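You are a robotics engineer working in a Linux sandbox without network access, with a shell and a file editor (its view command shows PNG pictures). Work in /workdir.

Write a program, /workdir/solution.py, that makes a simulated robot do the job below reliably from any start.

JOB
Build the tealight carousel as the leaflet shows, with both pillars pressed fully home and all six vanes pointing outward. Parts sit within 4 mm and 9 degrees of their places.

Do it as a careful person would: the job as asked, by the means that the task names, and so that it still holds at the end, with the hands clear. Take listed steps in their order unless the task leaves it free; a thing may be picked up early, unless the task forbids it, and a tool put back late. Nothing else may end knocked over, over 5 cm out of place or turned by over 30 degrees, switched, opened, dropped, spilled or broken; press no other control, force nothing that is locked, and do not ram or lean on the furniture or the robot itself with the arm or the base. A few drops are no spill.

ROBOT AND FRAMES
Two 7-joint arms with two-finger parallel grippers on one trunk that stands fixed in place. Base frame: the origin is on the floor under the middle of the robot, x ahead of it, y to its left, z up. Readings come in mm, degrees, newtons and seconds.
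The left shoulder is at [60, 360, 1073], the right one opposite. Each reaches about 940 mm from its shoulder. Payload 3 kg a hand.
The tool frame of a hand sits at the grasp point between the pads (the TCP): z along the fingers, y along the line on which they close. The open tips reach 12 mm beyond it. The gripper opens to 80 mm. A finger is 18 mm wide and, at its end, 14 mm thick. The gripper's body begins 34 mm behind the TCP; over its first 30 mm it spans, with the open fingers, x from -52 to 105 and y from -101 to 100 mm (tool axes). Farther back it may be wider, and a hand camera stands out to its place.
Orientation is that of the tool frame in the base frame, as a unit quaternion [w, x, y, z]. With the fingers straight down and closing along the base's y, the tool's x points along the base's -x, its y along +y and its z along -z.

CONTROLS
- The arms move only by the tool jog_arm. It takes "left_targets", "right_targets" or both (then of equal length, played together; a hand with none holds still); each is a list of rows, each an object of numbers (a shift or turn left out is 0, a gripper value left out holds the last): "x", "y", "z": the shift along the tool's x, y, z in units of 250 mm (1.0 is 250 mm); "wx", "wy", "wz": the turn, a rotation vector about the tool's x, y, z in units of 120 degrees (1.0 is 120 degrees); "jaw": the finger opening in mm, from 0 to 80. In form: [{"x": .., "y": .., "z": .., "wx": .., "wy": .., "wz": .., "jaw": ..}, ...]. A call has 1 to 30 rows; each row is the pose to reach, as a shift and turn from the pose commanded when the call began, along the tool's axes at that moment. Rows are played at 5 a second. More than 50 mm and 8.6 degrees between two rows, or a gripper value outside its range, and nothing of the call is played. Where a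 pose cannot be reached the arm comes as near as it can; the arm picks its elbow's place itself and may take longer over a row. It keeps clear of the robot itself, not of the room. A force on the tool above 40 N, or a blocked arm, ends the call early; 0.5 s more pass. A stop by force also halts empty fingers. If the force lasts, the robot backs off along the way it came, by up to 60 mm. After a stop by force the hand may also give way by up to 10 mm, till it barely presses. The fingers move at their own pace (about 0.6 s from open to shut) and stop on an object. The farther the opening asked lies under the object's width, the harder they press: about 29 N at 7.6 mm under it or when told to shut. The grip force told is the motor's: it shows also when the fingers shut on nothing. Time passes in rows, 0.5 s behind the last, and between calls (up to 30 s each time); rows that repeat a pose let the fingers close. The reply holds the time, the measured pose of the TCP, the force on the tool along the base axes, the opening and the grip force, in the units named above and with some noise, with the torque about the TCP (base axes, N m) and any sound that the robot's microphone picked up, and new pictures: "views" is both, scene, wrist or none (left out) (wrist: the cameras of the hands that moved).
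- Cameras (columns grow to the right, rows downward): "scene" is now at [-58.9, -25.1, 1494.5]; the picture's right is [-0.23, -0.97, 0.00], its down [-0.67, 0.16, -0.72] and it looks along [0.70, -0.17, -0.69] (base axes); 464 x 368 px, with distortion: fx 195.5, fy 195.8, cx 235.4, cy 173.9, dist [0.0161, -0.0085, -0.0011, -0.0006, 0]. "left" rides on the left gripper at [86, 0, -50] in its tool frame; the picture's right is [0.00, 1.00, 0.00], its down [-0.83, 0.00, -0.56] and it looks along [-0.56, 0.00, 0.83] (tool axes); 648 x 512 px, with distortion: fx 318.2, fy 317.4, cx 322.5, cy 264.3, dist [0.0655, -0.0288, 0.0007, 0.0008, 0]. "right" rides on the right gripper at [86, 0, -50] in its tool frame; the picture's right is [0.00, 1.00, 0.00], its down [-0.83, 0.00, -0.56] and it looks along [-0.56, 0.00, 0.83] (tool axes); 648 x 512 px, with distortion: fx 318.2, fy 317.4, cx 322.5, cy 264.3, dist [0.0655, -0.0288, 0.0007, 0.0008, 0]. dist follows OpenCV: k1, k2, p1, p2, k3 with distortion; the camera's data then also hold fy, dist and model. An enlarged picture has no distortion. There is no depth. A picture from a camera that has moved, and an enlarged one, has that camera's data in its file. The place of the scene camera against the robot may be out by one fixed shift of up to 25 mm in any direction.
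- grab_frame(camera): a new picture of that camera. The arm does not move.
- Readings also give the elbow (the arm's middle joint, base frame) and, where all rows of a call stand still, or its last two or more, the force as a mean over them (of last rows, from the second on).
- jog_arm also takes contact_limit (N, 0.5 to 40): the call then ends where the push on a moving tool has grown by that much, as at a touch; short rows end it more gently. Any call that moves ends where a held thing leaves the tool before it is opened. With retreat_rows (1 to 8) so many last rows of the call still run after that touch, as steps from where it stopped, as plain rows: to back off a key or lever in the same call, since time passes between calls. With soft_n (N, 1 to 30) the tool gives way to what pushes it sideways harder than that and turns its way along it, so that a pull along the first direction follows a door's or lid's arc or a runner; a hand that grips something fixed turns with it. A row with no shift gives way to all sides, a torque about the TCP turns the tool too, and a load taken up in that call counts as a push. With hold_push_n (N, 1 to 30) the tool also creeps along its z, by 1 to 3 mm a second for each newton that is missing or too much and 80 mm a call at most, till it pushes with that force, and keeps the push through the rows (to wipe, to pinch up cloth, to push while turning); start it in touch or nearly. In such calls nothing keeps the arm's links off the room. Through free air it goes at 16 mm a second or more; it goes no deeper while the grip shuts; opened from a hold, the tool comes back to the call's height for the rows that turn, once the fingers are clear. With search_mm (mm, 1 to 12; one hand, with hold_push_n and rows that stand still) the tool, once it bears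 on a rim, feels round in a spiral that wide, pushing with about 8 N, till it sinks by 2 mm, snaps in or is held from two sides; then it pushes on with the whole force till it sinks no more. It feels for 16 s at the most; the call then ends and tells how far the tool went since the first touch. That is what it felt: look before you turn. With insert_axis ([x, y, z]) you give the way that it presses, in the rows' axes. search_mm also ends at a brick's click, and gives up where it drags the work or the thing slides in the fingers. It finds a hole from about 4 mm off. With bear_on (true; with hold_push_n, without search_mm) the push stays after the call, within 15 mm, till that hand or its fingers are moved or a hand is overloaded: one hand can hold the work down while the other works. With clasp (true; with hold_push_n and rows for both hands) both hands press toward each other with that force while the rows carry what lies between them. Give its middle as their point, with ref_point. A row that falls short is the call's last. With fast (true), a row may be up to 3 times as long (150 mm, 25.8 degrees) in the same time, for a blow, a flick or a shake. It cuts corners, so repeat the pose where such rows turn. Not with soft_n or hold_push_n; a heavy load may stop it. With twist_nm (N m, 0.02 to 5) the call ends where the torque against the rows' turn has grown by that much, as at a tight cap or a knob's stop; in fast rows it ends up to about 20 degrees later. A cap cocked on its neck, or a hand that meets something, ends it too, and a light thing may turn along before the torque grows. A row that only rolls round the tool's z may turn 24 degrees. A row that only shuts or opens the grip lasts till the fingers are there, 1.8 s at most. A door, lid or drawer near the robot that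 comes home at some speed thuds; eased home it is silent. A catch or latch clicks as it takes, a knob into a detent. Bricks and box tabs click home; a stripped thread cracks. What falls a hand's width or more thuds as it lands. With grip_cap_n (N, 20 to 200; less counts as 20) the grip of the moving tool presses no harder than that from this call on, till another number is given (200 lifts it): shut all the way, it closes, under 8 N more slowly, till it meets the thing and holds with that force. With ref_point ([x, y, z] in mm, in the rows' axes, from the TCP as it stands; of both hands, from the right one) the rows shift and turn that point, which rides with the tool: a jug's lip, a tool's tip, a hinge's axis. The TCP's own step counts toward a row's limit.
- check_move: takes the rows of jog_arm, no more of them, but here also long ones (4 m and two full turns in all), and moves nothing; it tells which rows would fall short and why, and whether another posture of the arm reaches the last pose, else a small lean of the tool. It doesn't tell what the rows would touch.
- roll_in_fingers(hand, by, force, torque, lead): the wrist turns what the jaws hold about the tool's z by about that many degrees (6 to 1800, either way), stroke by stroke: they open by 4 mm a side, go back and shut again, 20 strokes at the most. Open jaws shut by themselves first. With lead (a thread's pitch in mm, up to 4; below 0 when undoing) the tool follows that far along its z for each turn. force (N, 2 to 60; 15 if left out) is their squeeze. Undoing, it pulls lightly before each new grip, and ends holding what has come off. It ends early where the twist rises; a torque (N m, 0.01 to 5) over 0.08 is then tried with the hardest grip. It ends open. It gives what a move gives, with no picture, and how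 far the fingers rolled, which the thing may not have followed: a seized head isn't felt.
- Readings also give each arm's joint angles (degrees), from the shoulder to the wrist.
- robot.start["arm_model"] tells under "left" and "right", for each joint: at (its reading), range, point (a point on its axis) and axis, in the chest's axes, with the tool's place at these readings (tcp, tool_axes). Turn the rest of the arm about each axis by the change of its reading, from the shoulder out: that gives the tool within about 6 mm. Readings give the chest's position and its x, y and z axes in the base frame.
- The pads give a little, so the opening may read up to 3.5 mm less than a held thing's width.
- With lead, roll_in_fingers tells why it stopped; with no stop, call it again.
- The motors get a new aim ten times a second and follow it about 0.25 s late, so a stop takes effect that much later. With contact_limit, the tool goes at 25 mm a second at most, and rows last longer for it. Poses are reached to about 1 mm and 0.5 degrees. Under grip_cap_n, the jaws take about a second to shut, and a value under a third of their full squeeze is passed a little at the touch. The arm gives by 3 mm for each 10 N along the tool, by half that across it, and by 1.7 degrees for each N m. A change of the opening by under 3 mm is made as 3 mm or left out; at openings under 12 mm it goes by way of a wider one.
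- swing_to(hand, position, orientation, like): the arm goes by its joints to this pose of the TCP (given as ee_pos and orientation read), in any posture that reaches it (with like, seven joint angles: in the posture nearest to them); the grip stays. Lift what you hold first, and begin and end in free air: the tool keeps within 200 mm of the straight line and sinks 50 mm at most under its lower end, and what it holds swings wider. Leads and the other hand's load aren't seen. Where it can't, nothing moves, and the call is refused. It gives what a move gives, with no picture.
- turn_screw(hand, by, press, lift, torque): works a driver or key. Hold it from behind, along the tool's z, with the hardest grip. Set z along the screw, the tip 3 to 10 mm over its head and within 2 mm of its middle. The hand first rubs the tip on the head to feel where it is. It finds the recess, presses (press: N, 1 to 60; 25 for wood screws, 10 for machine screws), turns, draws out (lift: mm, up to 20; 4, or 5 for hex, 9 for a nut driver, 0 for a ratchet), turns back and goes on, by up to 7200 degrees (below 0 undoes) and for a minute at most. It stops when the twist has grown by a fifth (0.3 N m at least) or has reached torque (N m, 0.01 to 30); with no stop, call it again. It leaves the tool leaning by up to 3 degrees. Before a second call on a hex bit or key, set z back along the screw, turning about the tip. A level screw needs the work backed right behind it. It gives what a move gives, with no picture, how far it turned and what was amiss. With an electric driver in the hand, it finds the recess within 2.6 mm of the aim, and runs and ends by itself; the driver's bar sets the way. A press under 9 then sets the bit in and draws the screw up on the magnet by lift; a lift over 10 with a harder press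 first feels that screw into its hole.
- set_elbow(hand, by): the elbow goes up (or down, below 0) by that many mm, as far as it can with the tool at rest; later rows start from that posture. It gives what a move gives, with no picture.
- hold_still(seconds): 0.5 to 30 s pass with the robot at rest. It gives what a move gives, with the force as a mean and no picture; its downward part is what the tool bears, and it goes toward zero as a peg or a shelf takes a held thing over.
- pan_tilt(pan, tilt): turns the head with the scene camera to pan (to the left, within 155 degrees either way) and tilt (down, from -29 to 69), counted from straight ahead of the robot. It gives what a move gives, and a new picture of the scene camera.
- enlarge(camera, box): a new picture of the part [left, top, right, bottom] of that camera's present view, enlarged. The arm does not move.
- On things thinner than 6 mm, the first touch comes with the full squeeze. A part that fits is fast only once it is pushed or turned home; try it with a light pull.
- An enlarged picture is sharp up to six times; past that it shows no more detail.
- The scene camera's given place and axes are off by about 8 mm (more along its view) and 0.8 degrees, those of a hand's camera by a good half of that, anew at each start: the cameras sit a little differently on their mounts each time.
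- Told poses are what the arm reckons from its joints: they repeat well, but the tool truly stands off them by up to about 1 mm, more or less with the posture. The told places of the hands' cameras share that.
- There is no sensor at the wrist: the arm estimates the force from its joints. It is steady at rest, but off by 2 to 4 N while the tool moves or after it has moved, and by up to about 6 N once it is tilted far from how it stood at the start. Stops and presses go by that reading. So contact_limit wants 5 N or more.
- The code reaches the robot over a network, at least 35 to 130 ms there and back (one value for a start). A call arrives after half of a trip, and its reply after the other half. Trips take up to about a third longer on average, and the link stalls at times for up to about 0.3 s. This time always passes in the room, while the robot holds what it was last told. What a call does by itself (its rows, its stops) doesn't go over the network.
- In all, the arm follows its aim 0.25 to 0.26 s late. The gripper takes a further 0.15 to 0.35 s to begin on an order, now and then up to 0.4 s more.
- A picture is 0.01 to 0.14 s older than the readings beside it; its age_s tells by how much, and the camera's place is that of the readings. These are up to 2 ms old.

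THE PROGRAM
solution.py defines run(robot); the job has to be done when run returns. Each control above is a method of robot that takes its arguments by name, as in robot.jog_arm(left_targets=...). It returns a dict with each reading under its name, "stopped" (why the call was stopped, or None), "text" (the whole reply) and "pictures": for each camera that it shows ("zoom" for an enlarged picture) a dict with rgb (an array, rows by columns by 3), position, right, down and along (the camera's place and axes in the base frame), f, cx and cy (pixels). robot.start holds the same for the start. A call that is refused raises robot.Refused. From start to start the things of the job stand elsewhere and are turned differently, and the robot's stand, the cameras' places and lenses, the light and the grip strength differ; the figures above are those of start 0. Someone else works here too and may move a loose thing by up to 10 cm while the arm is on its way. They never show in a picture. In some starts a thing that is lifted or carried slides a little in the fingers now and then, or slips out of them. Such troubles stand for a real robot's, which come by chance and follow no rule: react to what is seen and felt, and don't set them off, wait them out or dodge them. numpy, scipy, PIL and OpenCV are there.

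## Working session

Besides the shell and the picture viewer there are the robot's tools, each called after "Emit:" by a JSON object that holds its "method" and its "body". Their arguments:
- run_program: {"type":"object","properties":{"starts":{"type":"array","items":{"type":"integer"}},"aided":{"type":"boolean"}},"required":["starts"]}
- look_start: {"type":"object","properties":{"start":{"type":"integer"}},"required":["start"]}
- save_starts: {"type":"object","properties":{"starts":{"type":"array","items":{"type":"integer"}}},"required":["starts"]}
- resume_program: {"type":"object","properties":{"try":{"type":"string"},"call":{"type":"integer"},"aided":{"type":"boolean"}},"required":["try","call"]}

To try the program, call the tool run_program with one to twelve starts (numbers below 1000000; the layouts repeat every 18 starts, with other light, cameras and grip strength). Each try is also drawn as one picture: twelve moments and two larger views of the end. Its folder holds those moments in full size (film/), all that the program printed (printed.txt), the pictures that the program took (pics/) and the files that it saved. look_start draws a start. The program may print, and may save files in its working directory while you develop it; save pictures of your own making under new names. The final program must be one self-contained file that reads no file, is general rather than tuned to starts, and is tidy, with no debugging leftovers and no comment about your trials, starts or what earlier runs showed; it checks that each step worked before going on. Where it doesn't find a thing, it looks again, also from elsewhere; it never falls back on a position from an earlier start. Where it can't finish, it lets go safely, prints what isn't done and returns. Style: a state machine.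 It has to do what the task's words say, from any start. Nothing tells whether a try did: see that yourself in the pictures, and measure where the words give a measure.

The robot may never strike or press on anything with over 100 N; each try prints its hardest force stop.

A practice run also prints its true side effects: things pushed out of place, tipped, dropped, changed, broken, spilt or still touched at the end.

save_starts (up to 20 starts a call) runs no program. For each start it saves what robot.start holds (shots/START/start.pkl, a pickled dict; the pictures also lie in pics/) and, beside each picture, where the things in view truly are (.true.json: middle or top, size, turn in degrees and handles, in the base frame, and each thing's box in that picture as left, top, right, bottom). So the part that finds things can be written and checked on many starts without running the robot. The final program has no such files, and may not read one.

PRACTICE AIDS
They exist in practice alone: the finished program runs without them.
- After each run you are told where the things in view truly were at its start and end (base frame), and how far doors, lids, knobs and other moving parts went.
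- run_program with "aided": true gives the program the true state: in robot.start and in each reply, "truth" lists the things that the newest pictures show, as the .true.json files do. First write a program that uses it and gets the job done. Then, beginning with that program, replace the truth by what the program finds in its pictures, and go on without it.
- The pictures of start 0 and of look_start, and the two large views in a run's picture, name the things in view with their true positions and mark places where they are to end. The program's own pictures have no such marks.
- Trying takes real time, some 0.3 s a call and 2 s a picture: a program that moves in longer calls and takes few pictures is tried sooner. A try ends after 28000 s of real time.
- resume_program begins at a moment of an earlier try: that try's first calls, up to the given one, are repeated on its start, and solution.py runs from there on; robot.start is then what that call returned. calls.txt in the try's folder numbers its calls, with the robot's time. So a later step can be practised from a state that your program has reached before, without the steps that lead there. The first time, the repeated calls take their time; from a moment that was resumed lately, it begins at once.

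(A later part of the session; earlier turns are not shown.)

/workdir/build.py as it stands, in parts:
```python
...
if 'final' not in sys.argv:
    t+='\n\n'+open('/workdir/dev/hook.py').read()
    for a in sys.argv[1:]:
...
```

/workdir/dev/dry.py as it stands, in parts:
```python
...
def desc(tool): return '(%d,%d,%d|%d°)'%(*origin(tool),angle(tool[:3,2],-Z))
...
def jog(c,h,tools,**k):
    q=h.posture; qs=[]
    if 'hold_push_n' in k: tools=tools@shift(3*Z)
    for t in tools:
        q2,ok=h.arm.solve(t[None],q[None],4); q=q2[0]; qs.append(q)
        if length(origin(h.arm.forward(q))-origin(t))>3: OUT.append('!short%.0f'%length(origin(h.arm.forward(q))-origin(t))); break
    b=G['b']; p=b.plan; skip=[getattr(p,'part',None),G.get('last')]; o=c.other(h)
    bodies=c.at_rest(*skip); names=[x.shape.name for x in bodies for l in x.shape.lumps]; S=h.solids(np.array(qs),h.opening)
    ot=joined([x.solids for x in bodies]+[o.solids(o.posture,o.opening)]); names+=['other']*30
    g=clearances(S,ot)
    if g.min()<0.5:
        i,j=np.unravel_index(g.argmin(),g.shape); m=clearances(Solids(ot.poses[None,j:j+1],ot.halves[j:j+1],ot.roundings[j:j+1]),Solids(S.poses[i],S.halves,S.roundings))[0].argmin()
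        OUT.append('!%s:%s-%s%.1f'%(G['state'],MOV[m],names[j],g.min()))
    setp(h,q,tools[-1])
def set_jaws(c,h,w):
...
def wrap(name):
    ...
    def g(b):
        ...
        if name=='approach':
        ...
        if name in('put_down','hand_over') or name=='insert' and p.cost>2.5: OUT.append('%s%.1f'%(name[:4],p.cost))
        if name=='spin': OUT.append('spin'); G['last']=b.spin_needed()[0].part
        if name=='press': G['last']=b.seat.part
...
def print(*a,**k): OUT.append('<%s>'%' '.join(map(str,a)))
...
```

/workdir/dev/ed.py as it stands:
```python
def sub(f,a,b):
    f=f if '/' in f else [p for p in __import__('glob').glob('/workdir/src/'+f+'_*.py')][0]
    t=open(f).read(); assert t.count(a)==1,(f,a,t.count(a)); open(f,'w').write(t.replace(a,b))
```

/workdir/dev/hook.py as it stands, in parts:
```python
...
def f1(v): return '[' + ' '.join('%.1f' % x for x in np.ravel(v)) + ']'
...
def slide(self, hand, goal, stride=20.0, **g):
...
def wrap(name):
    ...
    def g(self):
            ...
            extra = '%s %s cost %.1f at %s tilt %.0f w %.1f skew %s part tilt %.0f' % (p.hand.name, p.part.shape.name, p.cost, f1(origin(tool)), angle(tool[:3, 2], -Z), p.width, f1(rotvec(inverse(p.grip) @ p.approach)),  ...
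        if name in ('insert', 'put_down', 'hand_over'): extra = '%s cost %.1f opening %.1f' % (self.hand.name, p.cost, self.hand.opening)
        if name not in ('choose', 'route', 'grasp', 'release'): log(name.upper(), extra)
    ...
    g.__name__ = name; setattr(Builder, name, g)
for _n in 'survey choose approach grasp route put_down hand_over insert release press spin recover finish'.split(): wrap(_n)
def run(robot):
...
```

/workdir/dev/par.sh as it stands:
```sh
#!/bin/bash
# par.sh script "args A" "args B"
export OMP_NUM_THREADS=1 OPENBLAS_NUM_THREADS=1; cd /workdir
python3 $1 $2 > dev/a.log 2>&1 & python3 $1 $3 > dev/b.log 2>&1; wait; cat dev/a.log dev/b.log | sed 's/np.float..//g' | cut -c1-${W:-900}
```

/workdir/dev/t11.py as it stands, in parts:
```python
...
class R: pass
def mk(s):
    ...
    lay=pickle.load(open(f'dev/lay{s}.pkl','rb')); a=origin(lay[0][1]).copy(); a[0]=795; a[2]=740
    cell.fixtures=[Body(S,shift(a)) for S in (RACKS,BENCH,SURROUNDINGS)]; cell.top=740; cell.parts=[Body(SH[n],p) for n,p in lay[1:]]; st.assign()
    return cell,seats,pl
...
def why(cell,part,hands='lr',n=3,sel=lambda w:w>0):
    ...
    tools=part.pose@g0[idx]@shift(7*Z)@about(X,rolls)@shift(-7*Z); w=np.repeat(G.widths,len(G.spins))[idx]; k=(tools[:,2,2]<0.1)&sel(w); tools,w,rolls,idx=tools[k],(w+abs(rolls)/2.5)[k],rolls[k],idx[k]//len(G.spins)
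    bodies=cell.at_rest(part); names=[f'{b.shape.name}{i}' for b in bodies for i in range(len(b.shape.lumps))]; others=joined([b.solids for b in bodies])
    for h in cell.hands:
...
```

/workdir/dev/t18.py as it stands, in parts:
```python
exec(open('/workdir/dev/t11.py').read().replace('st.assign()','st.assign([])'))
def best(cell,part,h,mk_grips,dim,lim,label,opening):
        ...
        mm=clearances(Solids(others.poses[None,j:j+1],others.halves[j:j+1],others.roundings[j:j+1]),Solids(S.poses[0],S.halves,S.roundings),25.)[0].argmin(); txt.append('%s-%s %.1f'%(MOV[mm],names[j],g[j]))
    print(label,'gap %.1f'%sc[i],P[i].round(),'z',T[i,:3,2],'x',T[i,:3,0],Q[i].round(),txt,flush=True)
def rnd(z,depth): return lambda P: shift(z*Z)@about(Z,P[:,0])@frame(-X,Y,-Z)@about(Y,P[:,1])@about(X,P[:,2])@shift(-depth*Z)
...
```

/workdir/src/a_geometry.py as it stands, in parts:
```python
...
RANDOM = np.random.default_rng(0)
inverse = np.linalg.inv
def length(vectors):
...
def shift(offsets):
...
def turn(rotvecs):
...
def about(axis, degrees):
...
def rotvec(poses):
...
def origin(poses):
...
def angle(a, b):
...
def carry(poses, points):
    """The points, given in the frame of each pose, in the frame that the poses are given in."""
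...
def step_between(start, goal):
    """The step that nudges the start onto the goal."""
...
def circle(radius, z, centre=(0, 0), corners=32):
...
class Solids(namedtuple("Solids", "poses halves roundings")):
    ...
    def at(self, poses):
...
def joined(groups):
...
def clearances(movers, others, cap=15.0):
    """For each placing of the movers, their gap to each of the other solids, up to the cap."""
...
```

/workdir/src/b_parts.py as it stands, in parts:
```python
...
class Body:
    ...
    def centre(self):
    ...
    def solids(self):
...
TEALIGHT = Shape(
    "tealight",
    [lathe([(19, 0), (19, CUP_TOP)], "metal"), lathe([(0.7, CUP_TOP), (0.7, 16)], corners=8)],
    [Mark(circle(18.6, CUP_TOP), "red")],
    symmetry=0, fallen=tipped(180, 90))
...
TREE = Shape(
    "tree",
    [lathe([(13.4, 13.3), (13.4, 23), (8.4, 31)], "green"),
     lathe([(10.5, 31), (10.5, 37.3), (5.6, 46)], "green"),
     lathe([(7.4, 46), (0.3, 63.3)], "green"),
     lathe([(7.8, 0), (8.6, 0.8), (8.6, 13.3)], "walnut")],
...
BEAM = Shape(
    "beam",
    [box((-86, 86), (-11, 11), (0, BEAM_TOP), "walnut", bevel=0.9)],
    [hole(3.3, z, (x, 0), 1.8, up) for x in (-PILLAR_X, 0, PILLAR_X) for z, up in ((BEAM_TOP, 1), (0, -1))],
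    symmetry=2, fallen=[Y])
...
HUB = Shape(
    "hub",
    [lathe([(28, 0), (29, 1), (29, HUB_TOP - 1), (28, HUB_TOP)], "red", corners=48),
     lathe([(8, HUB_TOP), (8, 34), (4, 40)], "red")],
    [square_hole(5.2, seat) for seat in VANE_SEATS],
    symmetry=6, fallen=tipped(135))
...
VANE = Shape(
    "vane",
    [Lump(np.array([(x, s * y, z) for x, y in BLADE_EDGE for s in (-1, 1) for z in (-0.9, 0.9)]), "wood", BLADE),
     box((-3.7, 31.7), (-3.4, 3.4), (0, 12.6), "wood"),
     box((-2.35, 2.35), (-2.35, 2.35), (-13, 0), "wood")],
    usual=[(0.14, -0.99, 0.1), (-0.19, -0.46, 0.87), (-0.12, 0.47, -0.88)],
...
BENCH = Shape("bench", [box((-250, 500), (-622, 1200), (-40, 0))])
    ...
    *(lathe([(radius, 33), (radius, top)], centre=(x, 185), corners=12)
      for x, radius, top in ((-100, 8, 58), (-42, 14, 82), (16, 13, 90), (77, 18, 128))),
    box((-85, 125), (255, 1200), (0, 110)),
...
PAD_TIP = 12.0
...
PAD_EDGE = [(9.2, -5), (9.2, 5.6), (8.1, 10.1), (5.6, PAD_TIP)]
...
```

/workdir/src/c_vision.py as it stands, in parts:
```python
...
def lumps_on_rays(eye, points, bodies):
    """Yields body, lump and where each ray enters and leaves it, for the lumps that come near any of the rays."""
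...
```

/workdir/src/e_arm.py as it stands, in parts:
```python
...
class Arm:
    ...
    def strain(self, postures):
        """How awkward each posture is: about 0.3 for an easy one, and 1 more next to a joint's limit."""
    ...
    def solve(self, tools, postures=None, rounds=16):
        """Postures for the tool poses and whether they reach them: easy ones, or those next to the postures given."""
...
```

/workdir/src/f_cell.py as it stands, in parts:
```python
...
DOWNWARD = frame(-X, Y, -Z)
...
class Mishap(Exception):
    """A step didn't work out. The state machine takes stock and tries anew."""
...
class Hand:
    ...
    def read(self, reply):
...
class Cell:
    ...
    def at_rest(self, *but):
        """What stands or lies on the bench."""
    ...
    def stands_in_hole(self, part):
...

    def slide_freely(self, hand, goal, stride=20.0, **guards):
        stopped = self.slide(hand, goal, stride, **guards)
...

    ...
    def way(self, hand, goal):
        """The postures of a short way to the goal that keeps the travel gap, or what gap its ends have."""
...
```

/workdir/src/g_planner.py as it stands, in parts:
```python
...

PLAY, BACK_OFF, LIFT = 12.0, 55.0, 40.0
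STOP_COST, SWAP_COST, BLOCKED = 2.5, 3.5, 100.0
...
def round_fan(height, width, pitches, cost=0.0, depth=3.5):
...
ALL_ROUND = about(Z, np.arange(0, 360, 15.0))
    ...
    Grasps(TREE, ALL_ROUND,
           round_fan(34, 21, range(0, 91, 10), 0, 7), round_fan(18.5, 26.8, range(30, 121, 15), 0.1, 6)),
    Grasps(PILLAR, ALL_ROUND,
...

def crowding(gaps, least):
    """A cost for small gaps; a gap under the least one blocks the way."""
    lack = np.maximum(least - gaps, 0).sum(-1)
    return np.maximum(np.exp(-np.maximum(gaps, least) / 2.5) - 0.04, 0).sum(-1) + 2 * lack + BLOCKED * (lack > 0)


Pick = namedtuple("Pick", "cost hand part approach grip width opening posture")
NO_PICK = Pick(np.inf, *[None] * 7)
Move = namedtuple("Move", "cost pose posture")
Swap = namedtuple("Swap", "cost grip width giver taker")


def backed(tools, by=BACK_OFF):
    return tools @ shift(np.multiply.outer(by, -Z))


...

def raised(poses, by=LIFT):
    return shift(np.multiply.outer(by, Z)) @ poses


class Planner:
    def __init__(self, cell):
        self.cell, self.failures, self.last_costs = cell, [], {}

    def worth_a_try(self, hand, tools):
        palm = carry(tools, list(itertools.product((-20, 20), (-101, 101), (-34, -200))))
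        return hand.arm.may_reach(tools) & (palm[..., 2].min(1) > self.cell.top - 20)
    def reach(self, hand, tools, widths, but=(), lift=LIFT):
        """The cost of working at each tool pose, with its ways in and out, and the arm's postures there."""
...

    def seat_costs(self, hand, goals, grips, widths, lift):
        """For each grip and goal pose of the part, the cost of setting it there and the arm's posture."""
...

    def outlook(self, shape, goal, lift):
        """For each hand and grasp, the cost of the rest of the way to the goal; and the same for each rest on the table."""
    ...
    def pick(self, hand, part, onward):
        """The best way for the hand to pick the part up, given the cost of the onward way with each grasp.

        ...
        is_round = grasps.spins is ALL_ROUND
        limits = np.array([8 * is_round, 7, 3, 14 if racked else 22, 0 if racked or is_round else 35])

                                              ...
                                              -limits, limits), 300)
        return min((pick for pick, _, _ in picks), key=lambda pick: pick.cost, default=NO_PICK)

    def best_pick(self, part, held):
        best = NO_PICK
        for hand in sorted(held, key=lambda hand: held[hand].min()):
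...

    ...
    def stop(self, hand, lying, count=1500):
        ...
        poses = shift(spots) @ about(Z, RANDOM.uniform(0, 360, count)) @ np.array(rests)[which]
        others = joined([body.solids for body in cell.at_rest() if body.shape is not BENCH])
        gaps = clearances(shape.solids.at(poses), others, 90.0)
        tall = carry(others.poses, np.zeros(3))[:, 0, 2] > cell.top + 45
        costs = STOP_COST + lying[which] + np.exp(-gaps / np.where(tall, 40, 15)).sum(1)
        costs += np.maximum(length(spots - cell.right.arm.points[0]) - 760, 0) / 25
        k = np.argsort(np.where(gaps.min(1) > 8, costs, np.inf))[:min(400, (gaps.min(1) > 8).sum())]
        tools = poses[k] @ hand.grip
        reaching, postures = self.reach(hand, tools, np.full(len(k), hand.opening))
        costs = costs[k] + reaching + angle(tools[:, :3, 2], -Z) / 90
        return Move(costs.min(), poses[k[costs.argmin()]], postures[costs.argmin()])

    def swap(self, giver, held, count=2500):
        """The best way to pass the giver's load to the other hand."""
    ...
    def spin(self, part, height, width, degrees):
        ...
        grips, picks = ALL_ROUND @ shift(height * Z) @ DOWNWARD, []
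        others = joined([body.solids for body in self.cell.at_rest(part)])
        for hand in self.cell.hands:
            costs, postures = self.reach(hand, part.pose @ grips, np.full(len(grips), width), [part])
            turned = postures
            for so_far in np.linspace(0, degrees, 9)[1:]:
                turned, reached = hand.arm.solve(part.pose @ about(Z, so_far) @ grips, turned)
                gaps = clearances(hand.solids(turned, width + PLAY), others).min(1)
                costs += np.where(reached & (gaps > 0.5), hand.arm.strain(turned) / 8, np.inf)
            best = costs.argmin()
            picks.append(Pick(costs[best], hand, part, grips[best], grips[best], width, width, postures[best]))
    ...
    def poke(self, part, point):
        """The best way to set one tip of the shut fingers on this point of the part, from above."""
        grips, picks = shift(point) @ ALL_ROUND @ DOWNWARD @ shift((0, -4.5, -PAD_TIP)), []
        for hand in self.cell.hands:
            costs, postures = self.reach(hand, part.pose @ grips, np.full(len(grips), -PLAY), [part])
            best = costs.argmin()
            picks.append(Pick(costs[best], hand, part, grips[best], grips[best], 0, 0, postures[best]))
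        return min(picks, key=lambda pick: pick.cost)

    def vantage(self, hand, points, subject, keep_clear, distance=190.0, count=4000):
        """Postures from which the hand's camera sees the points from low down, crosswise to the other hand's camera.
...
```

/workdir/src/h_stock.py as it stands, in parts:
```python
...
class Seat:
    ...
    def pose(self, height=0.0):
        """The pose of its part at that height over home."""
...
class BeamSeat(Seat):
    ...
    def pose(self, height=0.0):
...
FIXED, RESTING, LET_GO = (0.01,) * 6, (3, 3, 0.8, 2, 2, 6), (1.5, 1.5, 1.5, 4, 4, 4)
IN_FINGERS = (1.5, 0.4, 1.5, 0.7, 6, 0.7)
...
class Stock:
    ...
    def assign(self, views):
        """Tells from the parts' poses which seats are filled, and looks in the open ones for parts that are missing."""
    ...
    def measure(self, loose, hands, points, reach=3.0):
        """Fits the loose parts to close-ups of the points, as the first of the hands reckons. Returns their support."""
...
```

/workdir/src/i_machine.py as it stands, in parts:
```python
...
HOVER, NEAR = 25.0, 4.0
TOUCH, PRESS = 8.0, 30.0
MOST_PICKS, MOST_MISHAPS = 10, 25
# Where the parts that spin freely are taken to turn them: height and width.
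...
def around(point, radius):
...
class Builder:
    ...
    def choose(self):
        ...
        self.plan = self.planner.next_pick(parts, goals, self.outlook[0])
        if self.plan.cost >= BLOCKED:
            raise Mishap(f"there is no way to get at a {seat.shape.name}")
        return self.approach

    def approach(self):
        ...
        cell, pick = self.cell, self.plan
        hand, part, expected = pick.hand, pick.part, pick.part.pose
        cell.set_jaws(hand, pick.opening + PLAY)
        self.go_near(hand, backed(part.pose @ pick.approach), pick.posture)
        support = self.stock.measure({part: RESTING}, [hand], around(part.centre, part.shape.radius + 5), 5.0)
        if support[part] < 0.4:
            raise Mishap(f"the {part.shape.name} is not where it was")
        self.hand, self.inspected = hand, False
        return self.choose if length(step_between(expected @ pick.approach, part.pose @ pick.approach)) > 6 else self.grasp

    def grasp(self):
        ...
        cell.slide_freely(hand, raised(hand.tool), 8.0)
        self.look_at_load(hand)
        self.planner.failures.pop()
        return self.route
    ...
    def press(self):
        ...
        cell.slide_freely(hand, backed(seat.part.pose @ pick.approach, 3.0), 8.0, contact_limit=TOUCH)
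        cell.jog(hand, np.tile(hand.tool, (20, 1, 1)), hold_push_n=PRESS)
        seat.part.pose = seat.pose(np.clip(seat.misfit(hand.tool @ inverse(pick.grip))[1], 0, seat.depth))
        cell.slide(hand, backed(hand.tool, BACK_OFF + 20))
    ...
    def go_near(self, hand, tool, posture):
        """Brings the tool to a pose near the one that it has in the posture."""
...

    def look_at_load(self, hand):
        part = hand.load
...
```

View /workdir/pics/m.png

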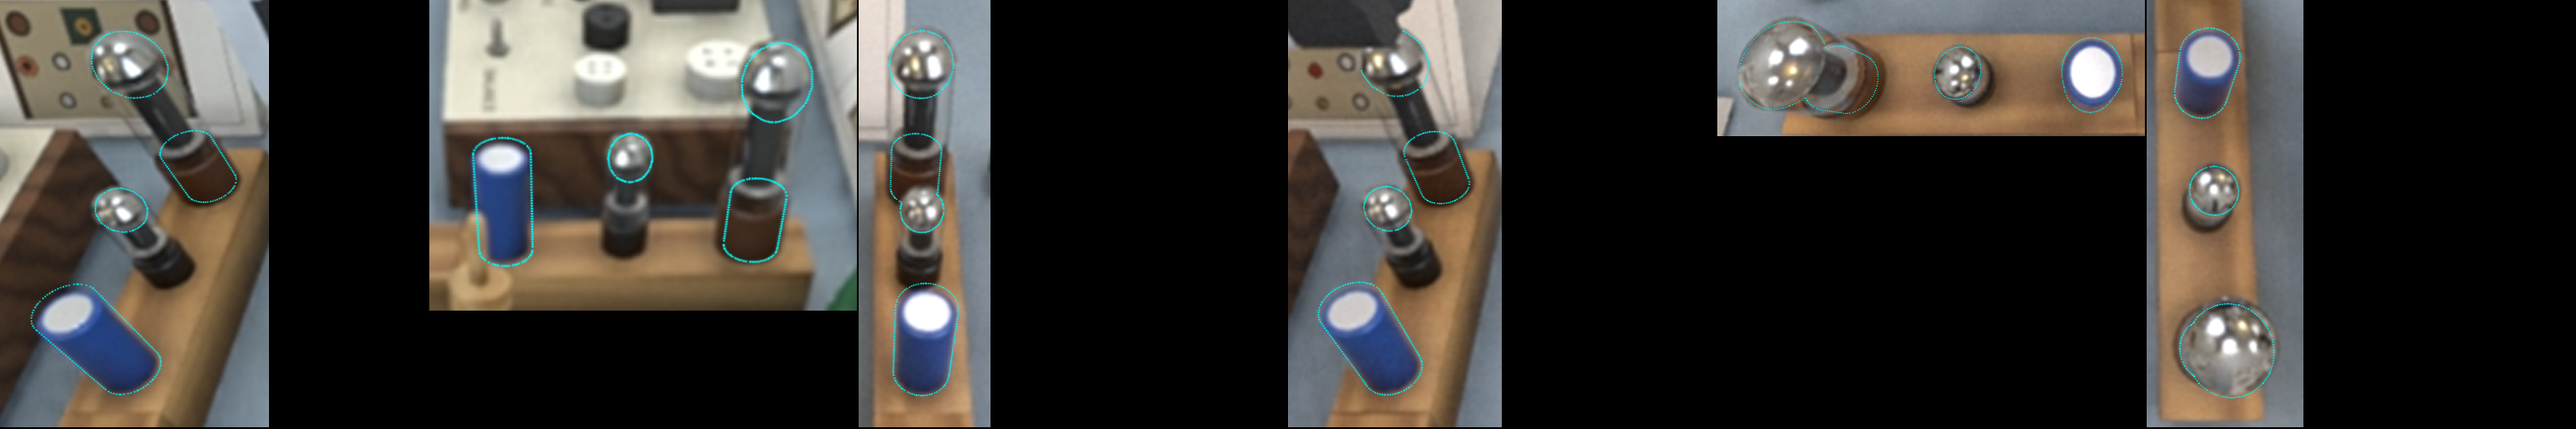

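```bash
cd /workdir && python3 - <<'E'
exec(open('dev/ed.py').read())
sub('b',"((-100, 8, 58), (-42, 14, 82), (16, 13, 90), (77, 18, 128))","((-100, 8, 58), (-42, 13, 81), (16, 12, 89), (77, 16.5, 127))")
sub('g',"round_fan(34, 21, range(0, 91, 10), 0, 7), round_fan(18.5, 26.8, range(30, 121, 15), 0.1, 6)),",
        "round_fan(34, 21, range(0, 91, 10), 0, 7), round_fan(18.5, 26.8, range(30, 121, 15), 0.1, 6),\n           round_fan(47, 14.8, range(0, 61, 15), 2.0, 7)),")
sub('g','''def raised(poses, by=LIFT):
    return shift(np.multiply.outer(by, Z)) @ poses
''','''def raised(poses, by=LIFT):
    return shift(np.multiply.outer(by, Z)) @ poses


def fingertips_on(points, turns):
    """Tool poses, turned like this, in which the shut fingers touch the points with their lowest spot."""
    tips = carry(turns, [(side * x, y, z) for x, z in PAD_EDGE for side in (-1, 1) for y in (-9, 9)])
    weights = np.exp(tips[..., 2:].min(1, keepdims=True) - tips[..., 2:])
    return shift(points - (weights * tips).sum(1) / weights.sum(1)) @ turns
''')
sub('g','''        """The best way to set one tip of the shut fingers on this point of the part, from above."""
        grips, picks = shift(point) @ ALL_ROUND @ DOWNWARD @ shift((0, -4.5, -PAD_TIP)), []
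        for hand in self.cell.hands:
            costs, postures = self.reach(hand, part.pose @ grips, np.full(len(grips), -PLAY), [part])
            best = costs.argmin()
''','''        """The best way to set one tip of the shut fingers on this point of the part, from above."""
        pitches = RANDOM.choice([0, -8, 8, -16, 16, -24, 24], 400)
        turns = about(Z, RANDOM.uniform(0, 360, 400)) @ DOWNWARD @ about(Y, pitches)
        grips, picks = fingertips_on(point, turns) @ shift(-4.5 * Y), []
        for hand in self.cell.hands:
            costs, postures = self.reach(hand, part.pose @ grips, np.full(len(grips), -PLAY), [part])
            costs += np.square(pitches / 12)
            best = costs.argmin()
''')
sub('g','''        others = joined([body.solids for body in cell.at_rest() if body.shape is not BENCH])
        gaps = clearances(shape.solids.at(poses), others, 90.0)
        tall = carry(others.poses, np.zeros(3))[:, 0, 2] > cell.top + 45
        costs = STOP_COST + lying[which] + np.exp(-gaps / np.where(tall, 40, 15)).sum(1)
        costs += np.maximum(length(spots - cell.right.arm.points[0]) - 760, 0) / 25
        k = np.argsort(np.where(gaps.min(1) > 8, costs, np.inf))[:min(400, (gaps.min(1) > 8).sum())]
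        tools = poses[k] @ hand.grip
        reaching, postures = self.reach(hand, tools, np.full(len(k), hand.opening))
        costs = costs[k] + reaching + angle(tools[:, :3, 2], -Z) / 90
        return Move(costs.min(), poses[k[costs.argmin()]], postures[costs.argmin()])
''','''        gaps, costs = self.room(hand.load, poses)
        costs = np.where(gaps > 8, STOP_COST + lying[which] + costs, np.inf)
        k = np.argsort(costs)[:400]
        tools = poses[k] @ hand.grip
        reaching, postures = self.reach(hand, tools, np.full(len(k), hand.opening))
        costs = costs[k] + reaching + angle(tools[:, :3, 2], -Z) / 90
        return Move(costs.min(), poses[k[costs.argmin()]], postures[costs.argmin()])

    def room(self, part, poses):
        """For each pose of the part on the table, its gap to other things and a cost for being hard to get at there."""
        cell = self.cell
        others = joined([body.solids for body in cell.at_rest(part) if body.shape is not BENCH])
        gaps = clearances(part.shape.solids.at(poses), others, 90.0)
        tall = origin(others.poses)[:, 2] > cell.top + 45
        too_far = np.maximum(length(origin(poses) - cell.right.arm.points[0]) - 760, 0)
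        return gaps.min(1), np.exp(-gaps / np.where(tall, 40, 15)).sum(1) + too_far / 25

    def drag(self, part, held, count=6000):
        """The best way to pull a flat part, with the fingertips on its top, to where it is easier to pick up."""
        cell, start, best = self.cell, part.pose, Drag(np.inf, None, None)
        if part.shape not in DRAG_SPOTS or cell.stands_in_hole(part):
            return best
        pulls = about(Z, RANDOM.uniform(0, 360, 150))[:, :3, 0] * RANDOM.uniform(40, 130, (150, 1))
        gaps, costs = zip(*(self.room(part, shift(share * pulls) @ start) for share in np.linspace(0, 1, 7)))
        on_table = part.centre[0] + pulls[:, 0] > cell.fixtures[0].pose[0, 3] - 205
        free = on_table & (np.min(gaps, 0) > min(gaps[0][0], 6) - 1)
        pulls = pulls[free][np.argsort(costs[-1][free] + length(pulls[free]) / 150)][:5]
        spots = carry(start, DRAG_SPOTS[part.shape])
        for spot in spots:
            drops = [enter for _, _, enter, leave in lumps_on_rays(spot + 50 * Z, spot[None], [part]) if enter < leave]
            spot[2] += 50 * (1 - np.min(drops))
        leans = RANDOM.uniform(0, 55, count)
        turns = about(Z, RANDOM.uniform(0, 360, count)) @ about(Y, leans) @ about(Z, RANDOM.uniform(0, 360, count))
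        tools = fingertips_on(spots[RANDOM.integers(len(spots), size=count)], turns @ DOWNWARD)
        for hand, pull in itertools.product(cell.hands, pulls):
            k = np.flatnonzero(self.worth_a_try(hand, tools))[:600]
            costs, postures = self.reach(hand, raised(tools[k], 5.0), np.full(len(k), -PLAY))
            costs, order = costs + leans[k] / 30, np.argsort(costs + leans[k] / 30)[:40]
            k, costs, postures = k[order], costs[order], postures[order]
            for share in (0.3, 0.6, 1):
                costs += self.reach(hand, shift(share * pull) @ tools[k], np.full(len(k), -PLAY), [part])[0] / 3
            if len(k) and STOP_COST + costs.min() < best.cost:
                i, part.pose = costs.argmin(), shift(pull) @ start
                cost, part.pose = STOP_COST + costs[i] + self.best_pick(part, held).cost, start
                touch = inverse(start) @ tools[k[i]]
                best = min(best, Drag(cost, Pick(cost, hand, part, touch, touch, 0, 0, postures[i]), pull),
                           key=lambda drag: drag.cost)
        return best
''')
sub('g','''Swap = namedtuple("Swap", "cost grip width giver taker")
''','''Swap = namedtuple("Swap", "cost grip width giver taker")
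Drag = namedtuple("Drag", "cost touch pull")
''')
sub('g','''

def crowding(gaps, least):''','''
# Points within the flat parts, over which a fingertip can bear on them.
DRAG_SPOTS = {TEALIGHT: circle(9, 7, corners=8), HUB: circle(16, 8, corners=8), VANE: [(3, 0, 6.3), (10, 0, 6.3)],
              BEAM: [(x, 0, 5) for x in (-30, -15, 15, 30)]}


def crowding(gaps, least):''')
sub('i','''        if self.plan.cost >= BLOCKED:
            raise Mishap(f"there is no way to get at a {seat.shape.name}")
        return self.approach
''','''        if self.plan.cost > min(costs.min() for costs in self.outlook[0].values()) + AWKWARD:
            drag = self.planner.drag(self.plan.part, self.outlook[0])
            if drag.cost < min(self.plan.cost, BLOCKED):
                self.plan = drag
                return self.drag
        if self.plan.cost >= BLOCKED:
            raise Mishap(f"there is no way to get at a {seat.shape.name}")
        return self.approach
''')
sub('g',"key=lambda pick: pick.cost, default=NO_PICK)","key=lambda pick: pick.cost, default=no_pick(part))")
sub('g','''NO_PICK = Pick(np.inf, *[None] * 7)
''','')
sub('g','''def backed(tools''','''def no_pick(part):
    return Pick(np.inf, None, part, *[None] * 5)


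def backed(tools''')
sub('g',"best = NO_PICK","best = no_pick(part)")
sub('i',"TOUCH, PRESS = 8.0, 30.0\n","TOUCH, PRESS, DRAG_PUSH = 8.0, 30.0, 5.0\nAWKWARD = 10.0\n")
sub('i','''        hand, part, expected = pick.hand, pick.part, pick.part.pose
        cell.set_jaws(hand, pick.opening + PLAY)
        self.go_near(hand, backed(part.pose @ pick.approach), pick.posture)
        support = self.stock.measure({part: RESTING}, [hand], around(part.centre, part.shape.radius + 5), 5.0)
        if support[part] < 0.4:
            raise Mishap(f"the {part.shape.name} is not where it was")
        self.hand, self.inspected = hand, False
        return self.choose if length(step_between(expected @ pick.approach, part.pose @ pick.approach)) > 6 else self.grasp
''','''        hand, part, expected = pick.hand, pick.part, pick.part.pose @ pick.approach
        cell.set_jaws(hand, pick.opening + PLAY)
        self.go_near(hand, backed(expected), pick.posture)
        self.look_at(hand, part)
        self.hand, self.inspected = hand, False
        return self.choose if length(step_between(expected, part.pose @ pick.approach)) > 6 else self.grasp

    def drag(self):
        """Pulls a flat part out of a corner."""
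        cell, (_, touch, pull) = self.cell, self.plan
        hand, part = touch.hand, touch.part
        cell.set_jaws(hand, 0)
        self.go_near(hand, backed(part.pose @ touch.approach), touch.posture)
        self.look_at(hand, part)
        cell.slide_freely(hand, raised(part.pose @ touch.approach, 3.0), 5.0, contact_limit=TOUCH)
        cell.press_down(hand, DRAG_PUSH, np.zeros(3), 8)
        cell.press_down(hand, DRAG_PUSH, pull, 25)
        part.pose = shift(pull) @ part.pose
        cell.slide(hand, raised(hand.tool, 15.0), 5.0)
        cell.slide(hand, backed(hand.tool, BACK_OFF - 15))
        self.look_at(hand, part)
        return self.choose
''')
sub('i','''    def look_at_load(self, hand):''','''    def look_at(self, hand, part):
        if self.stock.measure({part: RESTING}, [hand], around(part.centre, part.shape.radius + 5), 5.0)[part] < 0.4:
            raise Mishap(f"the {part.shape.name} is not where it was")

    def look_at_load(self, hand):''')
sub('i',"        cell.jog(hand, np.tile(hand.tool, (20, 1, 1)), hold_push_n=PRESS)\n","        cell.press_down(hand, PRESS, np.zeros(3), 20)\n")
sub('f','''    def slide_freely(''','''    def press_down(self, hand, force, pull, rows):
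        """Bears down with the force for so many rows, while the tool is shifted sideways by the pull."""
        tools = shift(np.outer(np.linspace(0, 1, rows), pull)) @ hand.tool
        return self.jog(hand, tools, hold_push_n=force, insert_axis=(-Z @ hand.tool[:3, :3]).tolist())

    def slide_freely(''')
for f in ('/workdir/dev/dry.py','/workdir/dev/hook.py'): sub(f,"'survey choose approach","'survey choose drag approach")
sub('/workdir/dev/dry.py',"        if name=='spin':","        if name=='drag': OUT.append('\\n  |DRAG %s %s%.1f %s pull %s'%(p.touch.part.shape.name,p.touch.hand.name[0],p.cost,desc(p.touch.part.pose@p.touch.approach),p.pull.round())); G['last']=p.touch.part\n        if name=='spin':")
sub('/workdir/dev/dry.py',"    if 'hold_push_n' in k: tools=tools@shift(3*Z)","    if 'hold_push_n' in k: tools=shift(-1.5*Z)@tools")
sub('/workdir/dev/hook.py',"        if name in ('insert',","        if name == 'drag': extra = '%s %s cost %.1f at %s pull %s' % (p.touch.hand.name, p.touch.part.shape.name, p.cost, f1(origin(p.touch.part.pose @ p.touch.approach)), f1(p.pull))\n        if name in ('insert',")
E
time W=900 dev/par.sh dev/dry.py "6 11 12" "16 7 10"
```

```text
6 11s legs48 |tr:R2.4 spin <While in state 'choose': there is no way to get at a tree.> <While in state 'choose': there is no way to get at a tree.> <While in state 'choose': there is no way to get at a tree.>
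11 41s legs162 
  |DRAG tealight l10.6 (874,80,769|26°) pull [-97.  -1.   0.] !drag:cam-pillar-3.0 
  |te:L4.2(783,79,760|8°)pt1 w38 r0 t0 put_6.3 |tr:R1.5 spin 
  |va:R9.0(613,-482,755|0°)pt82 w12 r-7 t1 hand9.3 hand5.0 |va:R3.4(879,-424,779|11°)pt3 w6 r-7 t0 hand9.0 hand5.0 
  |DRAG vane r12.8 (711,-577,761|3°) pull [-18.  46.   0.] 
  |va:R9.2(712,-530,755|1°)pt83 w12 r5 t0 hand9.3 hand5.1 <The carousel is built.>
12 30s legs135 |tu:L1.8 inse4.0 spin |tr:L2.8(777,71,779|34°)pt0 w21 r0 t0 put_6.5 |tr:R1.4 spin |va:R3.7(880,-377,776|22°)pt3 w6 r8 t0 
  |va:R9.1(785,-477,755|3°)pt83 w12 r5 t1 hand9.1 hand5.0 
  |va:L9.0(575,-250,759|21°)pt82 w1 r-21 t6 hand5.2 <The carousel is built.>
16 50s legs170 
  |tr:L4.6(811,73,781|10°)pt0 w21 r0 t0 put_6.1 |tr:R1.4 spin |hu:R0.2 [choose 10s] 
  |DRAG vane r12.7 (840,-572,761|5°) pull [-97.  38.   0.] 
  |va:R9.1(660,-241,755|1°)pt83 w12 r6 t-1 hand9.0 hand5.0 
  |va:R9.2(610,-516,755|2°)pt83 w12 r4 t3 hand9.0 hand4.9 
  |va:R9.0(730,-533,755|1°)pt83 w12 r-5 t1 hand9.5 hand5.2 
  |va:L8.8(562,-293,758|24°)pt82 w1 r-22 t11 hand4.8 
  |DRAG vane r15.2 (920,-487,763|39°) pull [-122.  -19.    0.] !drag:wr-finial-0.7 !drag:elbow-surroundings-11.9 !drag:elbow-surroundings-10.5 !drag:elbow-surroundings-5.3 
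  |va:R9.4(796,-509,755|0°)pt84 w12 r-5 t1 hand9.7 hand5.3 <The carousel is built.>
7 31s legs149 
  |te:L5.0(817,61,760|12°)pt1 w38 r6 t0 put_6.2 |tr:R1.9 spin |fi:R3.1(636,-604,754|17°)pt0 w18 r0 t0 
  |DRAG vane r15.2 (862,-559,761|11°) pull [-51.  10.   0.] 
  |va:R11.2(820,-548,755|4°)pt83 w12 r8 t-20 hand9.0 hand5.0 
  |va:R9.9(786,-499,755|1°)pt82 w12 r-8 t10 hand9.3 hand5.0 <The carousel is built.>
10 27s legs155 
  |tu:L5.9(928,49,934|44°)pt0 w5 r0 t0 hand5.9 
  |tr:R4.1(807,49,779|43°)pt0 w21 r18 t0 spin 
  |va:R13.8(890,-557,758|36°)pt83 w1 r8 t35 hand7.4 inse2.7 
  |va:R9.3(634,-549,755|11°)pt82 w12 r-7 t0 hand9.1 hand5.0 
  |va:R9.3(835,-504,755|1°)pt84 w12 r-5 t0 hand9.4 hand5.1 <The carousel is built.>
real	1m50.998s
user	3m11.620s
sys	0m0.929s
```

```bash
cd /workdir && python3 - <<'E'
exec(open('dev/ed.py').read())
sub('g','''            for share in (0.3, 0.6, 1):
                costs += self.reach(hand, shift(share * pull) @ tools[k], np.full(len(k), -PLAY), [part])[0] / 3
''','''            way = [shift(share * pull) @ tools[k] for share in np.linspace(0, 1, 9)]
            way += [raised(way[-1], DRAG_LIFT), backed(raised(way[-1], DRAG_LIFT), BACK_OFF - DRAG_LIFT)]
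            costs += self.follow(hand, postures, way, 0, part)
''')
sub('g','''        others = joined([body.solids for body in self.cell.at_rest(part)])
        for hand in self.cell.hands:
            costs, postures = self.reach(hand, part.pose @ grips, np.full(len(grips), width), [part])
            turned = postures
            for so_far in np.linspace(0, degrees, 9)[1:]:
                turned, reached = hand.arm.solve(part.pose @ about(Z, so_far) @ grips, turned)
                gaps = clearances(hand.solids(turned, width + PLAY), others).min(1)
                costs += np.where(reached & (gaps > 0.5), hand.arm.strain(turned) / 8, np.inf)
''','''        way = [part.pose @ about(Z, so_far) @ grips for so_far in np.linspace(0, degrees, 9)]
        for hand in self.cell.hands:
            costs, postures = self.reach(hand, way[0], np.full(len(grips), width), [part])
            costs += self.follow(hand, postures, way, width + PLAY, part)
''')
sub('g','''    def seat_costs(''','''    def follow(self, hand, postures, way, opening, part):
        """The cost of going on from each posture through its tool poses of the way, in touch with the part."""
        others, costs = joined([body.solids for body in self.cell.at_rest(part)]), 0
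        for tools in way:
            postures, reached = hand.arm.solve(tools, postures)
            gaps = clearances(hand.solids(postures, opening), others)
            costs += np.where(reached & (gaps.min(1) > 0.5), hand.arm.strain(postures) + crowding(gaps, 0), np.inf)
        return costs / len(way)

    def seat_costs(''')
sub('g',"PLAY, BACK_OFF, LIFT = 12.0, 55.0, 40.0","PLAY, BACK_OFF, LIFT, DRAG_LIFT = 12.0, 55.0, 40.0, 15.0")
sub('g',"            k = np.flatnonzero(self.worth_a_try(hand, tools))[:600]\n","            k = np.flatnonzero(self.worth_a_try(hand, tools))[:600]\n            if not len(k):\n                continue\n")
sub('g',"if len(k) and STOP_COST + costs.min() < best.cost:","if STOP_COST + costs.min() < min(best.cost, BLOCKED):")
sub('i',"raised(hand.tool, 15.0), 5.0)\n        cell.slide(hand, backed(hand.tool, BACK_OFF - 15))","raised(hand.tool, DRAG_LIFT), 5.0)\n        cell.slide(hand, backed(hand.tool, BACK_OFF - DRAG_LIFT))")
sub('g',"14 if racked else 22,","14 if racked else 40 if part.shape is TREE else 22,")
sub('i','''        self.look_at_load(hand)
        self.planner.failures.pop()''','''        roll, _, twist = np.abs(rotvec(inverse(pick.grip) @ pick.approach))
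        self.look_at_load(hand, np.add(IN_FINGERS, (0, roll / 20, 0, roll / 4, 0, twist / 4)))
        self.planner.failures.pop()''')
sub('i','''    def look_at_load(self, hand):
        part = hand.load
        if self.stock.measure({part: IN_FINGERS},''','''    def look_at_load(self, hand, slack=IN_FINGERS):
        part = hand.load
        if self.stock.measure({part: slack},''')
E
time W=900 dev/par.sh dev/dry.py "6 11" "16"
```

```text
6 32s legs160 
  |tr:L11.9(904,99,780|37°)pt0 w21 r33 t0 put_6.3 |tr:R2.1 spin 
  |va:R10.1(802,-589,756|4°)pt83 w12 r-7 t-14 hand9.5 hand5.1 
  |va:R9.1(616,-351,756|1°)pt82 w12 r5 t1 hand9.0 hand5.0 
  |va:R9.3(680,-485,756|5°)pt82 w12 r-6 t0 hand9.6 hand5.2 <The carousel is built.>
11 10s legs30 <While in state 'choose': there is no way to get at a tealight.> <While in state 'choose': there is no way to get at a tealight.> <While in state 'choose': there is no way to get at a tealight.>
16 48s legs175 
  |tr:L4.6(811,73,781|10°)pt0 w21 r0 t0 put_6.1 |tr:R1.4 spin |hu:R0.2 [choose 10s] 
  |DRAG vane r12.9 (835,-574,761|6°) pull [-104.   76.    0.] !drag:pad-vane0.4 
  |va:R9.1(660,-241,755|2°)pt83 w12 r6 t-1 hand9.0 hand4.9 
  |va:R9.2(610,-517,755|4°)pt83 w12 r5 t-3 hand9.0 hand4.9 
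  |va:R9.1(725,-495,755|9°)pt83 w12 r-4 t-1 hand9.3 hand5.1 
  |va:L8.8(562,-292,758|27°)pt82 w1 r-20 t17 hand4.9 
  |DRAG vane r14.9 (921,-478,763|37°) pull [-120.  -27.    0.] 
  |va:R9.3(799,-516,754|0°)pt84 w12 r-5 t1 hand9.7 hand5.3 <The carousel is built.>
real	0m49.180s
user	1m31.040s
sys	0m0.525s
```

```bash
cd /workdir && python3 - <<'E'
import re
t=open('src/g_planner.py').read()
a=t.index("        pulls = pulls[free][np.argsort("); b=t.index("    def swap(self")
t=t[:a]+'''        pulls = pulls[free][np.argsort(costs[-1][free] + RANDOM.exponential(2.0, free.sum()))][:12]
        spots = carry(start, DRAG_SPOTS[part.shape])
        for spot in spots:
            drops = [enter for _, _, enter, leave in lumps_on_rays(spot + 50 * Z, spot[None], [part]) if enter < leave]
            spot[2] += 50 * (1 - np.min(drops))
        spins = about(Z, RANDOM.uniform(0, 360, (2, count)))
        turns = spins[0] @ about(Y, RANDOM.uniform(0, 55, count)) @ spins[1] @ DOWNWARD
        touches = fingertips_on(spots[RANDOM.integers(len(spots), size=count)], turns)
        for hand in cell.hands:
            tools = touches[self.worth_a_try(hand, touches)][:1500]
            reaching, postures = self.reach(hand, raised(tools, 5.0), np.full(len(tools), -PLAY))
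            reaching += angle(tools[:, :3, 2], -Z) / 30
            k = np.argsort(reaching)[:min(60, (reaching < BLOCKED).sum())]
            for pull in pulls if len(k) else ():
                way = [shift(share * pull) @ tools[k] for share in np.linspace(0, 1, 9)]
                way += [raised(way[-1], DRAG_LIFT), backed(raised(way[-1], DRAG_LIFT), BACK_OFF - DRAG_LIFT)]
                costs = STOP_COST + reaching[k] + self.follow(hand, postures[k], way, 0, part) + length(pull) / 150
                if costs.min() < best.cost:
                    i, part.pose = k[costs.argmin()], shift(pull) @ start
                    cost, part.pose = costs.min() + self.best_pick(part, held).cost, start
                    touch = inverse(start) @ tools[i]
                    best = min(best, Drag(cost, Pick(cost, hand, part, touch, touch, 0, 0, postures[i]), pull),
                               key=lambda drag: drag.cost)
        return best

'''+t[b:]
open('src/g_planner.py','w').write(t)
E
time W=900 dev/par.sh dev/dry.py "11 11" "16 13"
```

```text
11 8s legs27 <While in state 'choose': there is no way to get at a tealight.> <While in state 'choose': there is no way to get at a tealight.> <While in state 'choose': there is no way to get at a tealight.>
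11 7s legs27 <While in state 'choose': there is no way to get at a tealight.> <While in state 'choose': there is no way to get at a tealight.> <While in state 'choose': there is no way to get at a tealight.>
16 55s legs179 
  |tr:L4.6(811,73,781|10°)pt0 w21 r0 t0 put_6.1 |tr:R1.4 spin |hu:R0.2 [choose 13s] 
  |DRAG vane r13.6 (840,-571,761|8°) pull [-97.  60.   0.] 
  |va:R9.1(660,-241,754|0°)pt83 w12 r6 t-1 hand9.0 hand4.9 
  |va:R9.1(610,-516,755|2°)pt83 w12 r5 t0 hand9.0 hand4.9 
  |va:L9.0(562,-292,758|26°)pt82 w1 r-21 t13 hand5.0 
  |va:R9.4(733,-511,755|16°)pt83 w12 r-5 t-4 hand9.4 hand6.1 
  |DRAG vane r15.7 (920,-477,762|38°) pull [-126.  -24.    0.] 
  |va:R9.5(792,-514,754|1°)pt84 w12 r-4 t0 hand9.7 hand5.2 <The carousel is built.>
13 33s legs153 
  |te:L4.7(792,79,760|19°)pt0 w38 r0 t0 put_6.5 |tr:R2.4 spin 
  |va:R11.4(905,-547,754|31°)pt84 w12 r-10 t5 hand9.0 hand4.9 
  |va:R9.1(655,-325,754|3°)pt83 w12 r-6 t1 hand9.3 hand5.0 <The carousel is built.>
real	1m28.965s
user	1m44.258s
sys	0m0.757s
```

```bash
cd /workdir && cat > dev/t20.py <<'E'
exec(open('/workdir/dev/t11.py').read().replace('st.assign()','st.assign([])'))
cell,seats,pl=mk(11); part=at(cell,880,81); cell.parts=[p for p in cell.parts if p.shape is not TEALIGHT or p is part]
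held,_=pl.outlook(TEALIGHT,seats[1].pose(),30)
bodies=cell.at_rest(part); names=[f'{b.shape.name}{i}' for b in bodies for i in range(len(b.shape.lumps))]; others=joined([b.solids for b in bodies])
_f=Planner.follow
def follow(s,h,q,way,o,p):
    c=_f(s,h,q,way,o,p); G=[];R=[]
    for t in way: q,r=h.arm.solve(t,q); G.append(clearances(h.solids(q,0),others)); R.append(r)
    G=np.array(G); i=G.min((0,2)).argmax(); st,j=np.unravel_index(G[:,i].argmin(),G[:,i].shape)
    print(len(q),'pull',(origin(way[8][0])-origin(way[0][0])).round(),'cost %.1f'%c.min(),'gap %.1f'%G[:,i].min(),names[j],'step',st,np.array(R)[:,i].all(),'z',way[0][i,:3,2],'x',way[0][i,:3,0]); return c
Planner.follow=follow
_b=Planner.best_pick
def bp(s,p,h): r=_b(s,p,h); print('    pick',r.cost); return r
Planner.best_pick=bp
print(pl.drag(part,held).cost)
E
python3 dev/t20.py
```

```text
1 pull [-103.  -16.    0.] cost inf gap -16.2 pillar0 step 7 True z [ 0.46 -0.17 -0.87] x [-0.33 -0.94  0.01]
1 pull [-59. -14.   0.] cost inf gap -8.4 pillar2 step 6 True z [ 0.46 -0.17 -0.87] x [-0.33 -0.94  0.01]
1 pull [-89. -53.   0.] cost inf gap -14.1 pillar0 step 7 True z [ 0.46 -0.17 -0.87] x [-0.33 -0.94  0.01]
1 pull [-51. -14.   0.] cost inf gap -9.9 pillar2 step 7 True z [ 0.46 -0.17 -0.87] x [-0.33 -0.94  0.01]
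1 pull [-115.   17.    0.] cost inf gap -9.2 surroundings6 step 8 True z [ 0.46 -0.17 -0.87] x [-0.33 -0.94  0.01]
1 pull [-58.  -5.   0.] cost inf gap -2.5 pillar2 step 6 True z [ 0.46 -0.17 -0.87] x [-0.33 -0.94  0.01]
1 pull [-88.  30.   0.] cost inf gap -23.7 racks2 step 8 True z [ 0.46 -0.17 -0.87] x [-0.33 -0.94  0.01]
1 pull [-59.   2.   0.] cost 1.3 gap 1.7 pillar2 step 6 True z [ 0.46 -0.17 -0.87] x [-0.33 -0.94  0.01]
    pick 4.081804015372328
1 pull [-66. -10.   0.] cost inf gap -5.9 pillar2 step 10 True z [ 0.46 -0.17 -0.87] x [-0.33 -0.94  0.01]
1 pull [-29. -49.   0.] cost inf gap -29.8 pillar2 step 7 True z [ 0.46 -0.17 -0.87] x [-0.33 -0.94  0.01]
1 pull [-59. -61.   0.] cost inf gap -21.1 pillar2 step 4 True z [ 0.46 -0.17 -0.87] x [-0.33 -0.94  0.01]
1 pull [-48. -16.   0.] cost inf gap -11.6 pillar2 step 7 True z [ 0.46 -0.17 -0.87] x [-0.33 -0.94  0.01]
11.64444691118116
```

```bash
cd /workdir && python3 - <<'E'
t=open('src/g_planner.py').read()
a=t.index("        spots = carry(start, DRAG_SPOTS[part.shape])"); b=t.index("            for pull in pulls if len(k) else ():")
t=t[:a]+'''        for hand in cell.hands:
            tools, reaching, postures = self.touches(hand, part)
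            k = np.argsort(reaching)[:min(100, (reaching < BLOCKED).sum())]
'''+t[b:]
t=t.replace('''    def drag(self, part, held, count=6000):''','''    def touches(self, hand, part, count=1500):
        """Tool poses with the fingertips on the top of a flat part, their costs and the arm's postures."""
        spots = carry(part.pose, DRAG_SPOTS[part.shape])
        for spot in spots:
            drops = [enter for _, _, enter, leave in lumps_on_rays(spot + 50 * Z, spot[None], [part]) if enter < leave]
            spot[2] += 50 * (1 - np.min(drops))
        spins = about(Z, RANDOM.uniform(0, 360, (2, 4 * count)))
        turns = spins[0] @ about(Y, RANDOM.uniform(0, 55, 4 * count)) @ spins[1] @ DOWNWARD
        found = [np.zeros((0, 4, 4)), np.zeros(0), np.zeros((0, 7))]
        for size in (8, 5, 3, 0):
            tools = fingertips_on(spots[RANDOM.integers(len(spots), size=len(turns))], turns)
            tools = tools[self.worth_a_try(hand, tools)][:count]
            if not len(tools):
                break
            costs, postures = self.reach(hand, raised(tools, 5.0), np.full(len(tools), -PLAY))
            found = [np.concatenate(pair) for pair in zip(found, (tools, costs + angle(tools[:, :3, 2], -Z) / 30, postures))]
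            turns = np.repeat(found[0][np.argsort(found[1])[:30]], 10, 0)
            turns = turn(rotvec(turn(RANDOM.normal(size=(len(turns), 3)) * size) @ turns))
        return found

    def drag(self, part, held):''')
t=t.replace("pulls = pulls[free][np.argsort(costs[-1][free] + RANDOM.exponential(2.0, free.sum()))][:12]","pulls = pulls[free][np.argsort(costs[-1][free] + RANDOM.exponential(2.0, free.sum()))][:20]").replace("about(Z, RANDOM.uniform(0, 360, 150))[:, :3, 0] * RANDOM.uniform(40, 130, (150, 1))","about(Z, RANDOM.uniform(0, 360, 300))[:, :3, 0] * RANDOM.uniform(40, 130, (300, 1))")
open('src/g_planner.py','w').write(t)
E
time W=900 dev/par.sh dev/dry.py "11 11 11" "16"
```

```text
11 60s legs172 <While in state 'choose': there is no way to get at a tealight.> <While in state 'choose': there is no way to get at a tealight.> 
  |DRAG tealight l10.5 (874,80,769|25°) pull [-76.   6.   0.] 
  |te:L4.3(804,87,760|1°)pt1 w38 r0 t0 put_6.2 |tr:R1.5 spin 
  |va:R9.0(613,-482,756|2°)pt82 w12 r-6 t0 hand9.2 hand5.0 |va:R3.3(879,-424,779|12°)pt3 w6 r-7 t0 hand9.0 hand5.1 |va:R0.8 [choose 14s] 
  |DRAG vane r13.0 (714,-577,760|1°) pull [-9. 49.  0.] 
  |va:R9.2(721,-527,755|1°)pt83 w12 r5 t0 hand9.3 hand5.3 <The carousel is built.>
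11 47s legs170 
  |DRAG tealight l10.8 (874,80,769|25°) pull [-81.   4.   0.] 
  |te:L4.4(800,85,760|1°)pt1 w38 r0 t0 put_6.1 |tr:R1.5 spin 
  |va:R9.0(613,-482,755|1°)pt82 w12 r-6 t0 hand9.3 hand5.0 |va:R3.5(879,-424,779|10°)pt3 w6 r-7 t0 hand9.0 hand5.0 |va:R0.8 [choose 14s] 
  |DRAG vane r13.0 (714,-578,760|1°) pull [-0. 45.  0.] 
  |va:R9.3(730,-532,756|0°)pt83 w12 r5 t2 hand9.4 hand5.2 <The carousel is built.>
11 46s legs161 
  |DRAG tealight l11.1 (873,79,769|29°) pull [-57.  -4.   0.] 
  |te:L4.5(823,78,760|5°)pt1 w38 r6 t0 put_6.2 |tr:R1.5 spin 
  |va:R9.0(613,-482,755|3°)pt82 w12 r-6 t1 hand9.3 hand5.0 |va:R3.4(879,-424,779|11°)pt3 w6 r-7 t0 hand8.9 hand5.1 |va:R0.8 [choose 14s] 
  |DRAG vane r13.0 (715,-577,760|0°) pull [-6. 45.  0.] 
  |va:R9.3(724,-531,755|1°)pt83 w12 r6 t-1 hand9.3 hand5.1 <The carousel is built.>
16 64s legs175 
  |tr:L4.6(811,73,781|10°)pt0 w21 r0 t0 put_6.1 |tr:R1.4 spin |hu:R0.2 [choose 19s] 
  |DRAG vane r13.5 (839,-570,761|5°) pull [-95.  45.   0.] 
  |va:R9.1(660,-241,755|2°)pt83 w12 r6 t0 hand9.0 hand5.0 
  |va:R9.1(610,-516,755|2°)pt83 w12 r6 t0 hand9.0 hand4.8 
  |va:L9.0(562,-293,758|26°)pt82 w1 r-21 t12 hand5.1 
  |va:R9.4(735,-526,755|16°)pt83 w12 r-5 t-1 hand9.4 hand6.0 [choose 13s] 
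  |DRAG vane r15.4 (921,-479,764|37°) pull [-81. -31.   0.] 
  |va:R9.5(838,-521,754|1°)pt84 w12 r-3 t0 hand9.7 hand5.3 <The carousel is built.>
real	2m34.598s
user	3m37.794s
sys	0m0.783s
```

```bash
cd /workdir && python3 build.py most=4 && df -h /workdir | tail -1 && du -sh runs
```

```text
2389 lines
/dev/vda        252G  2.2G   79G   3% /
695M	runs
```

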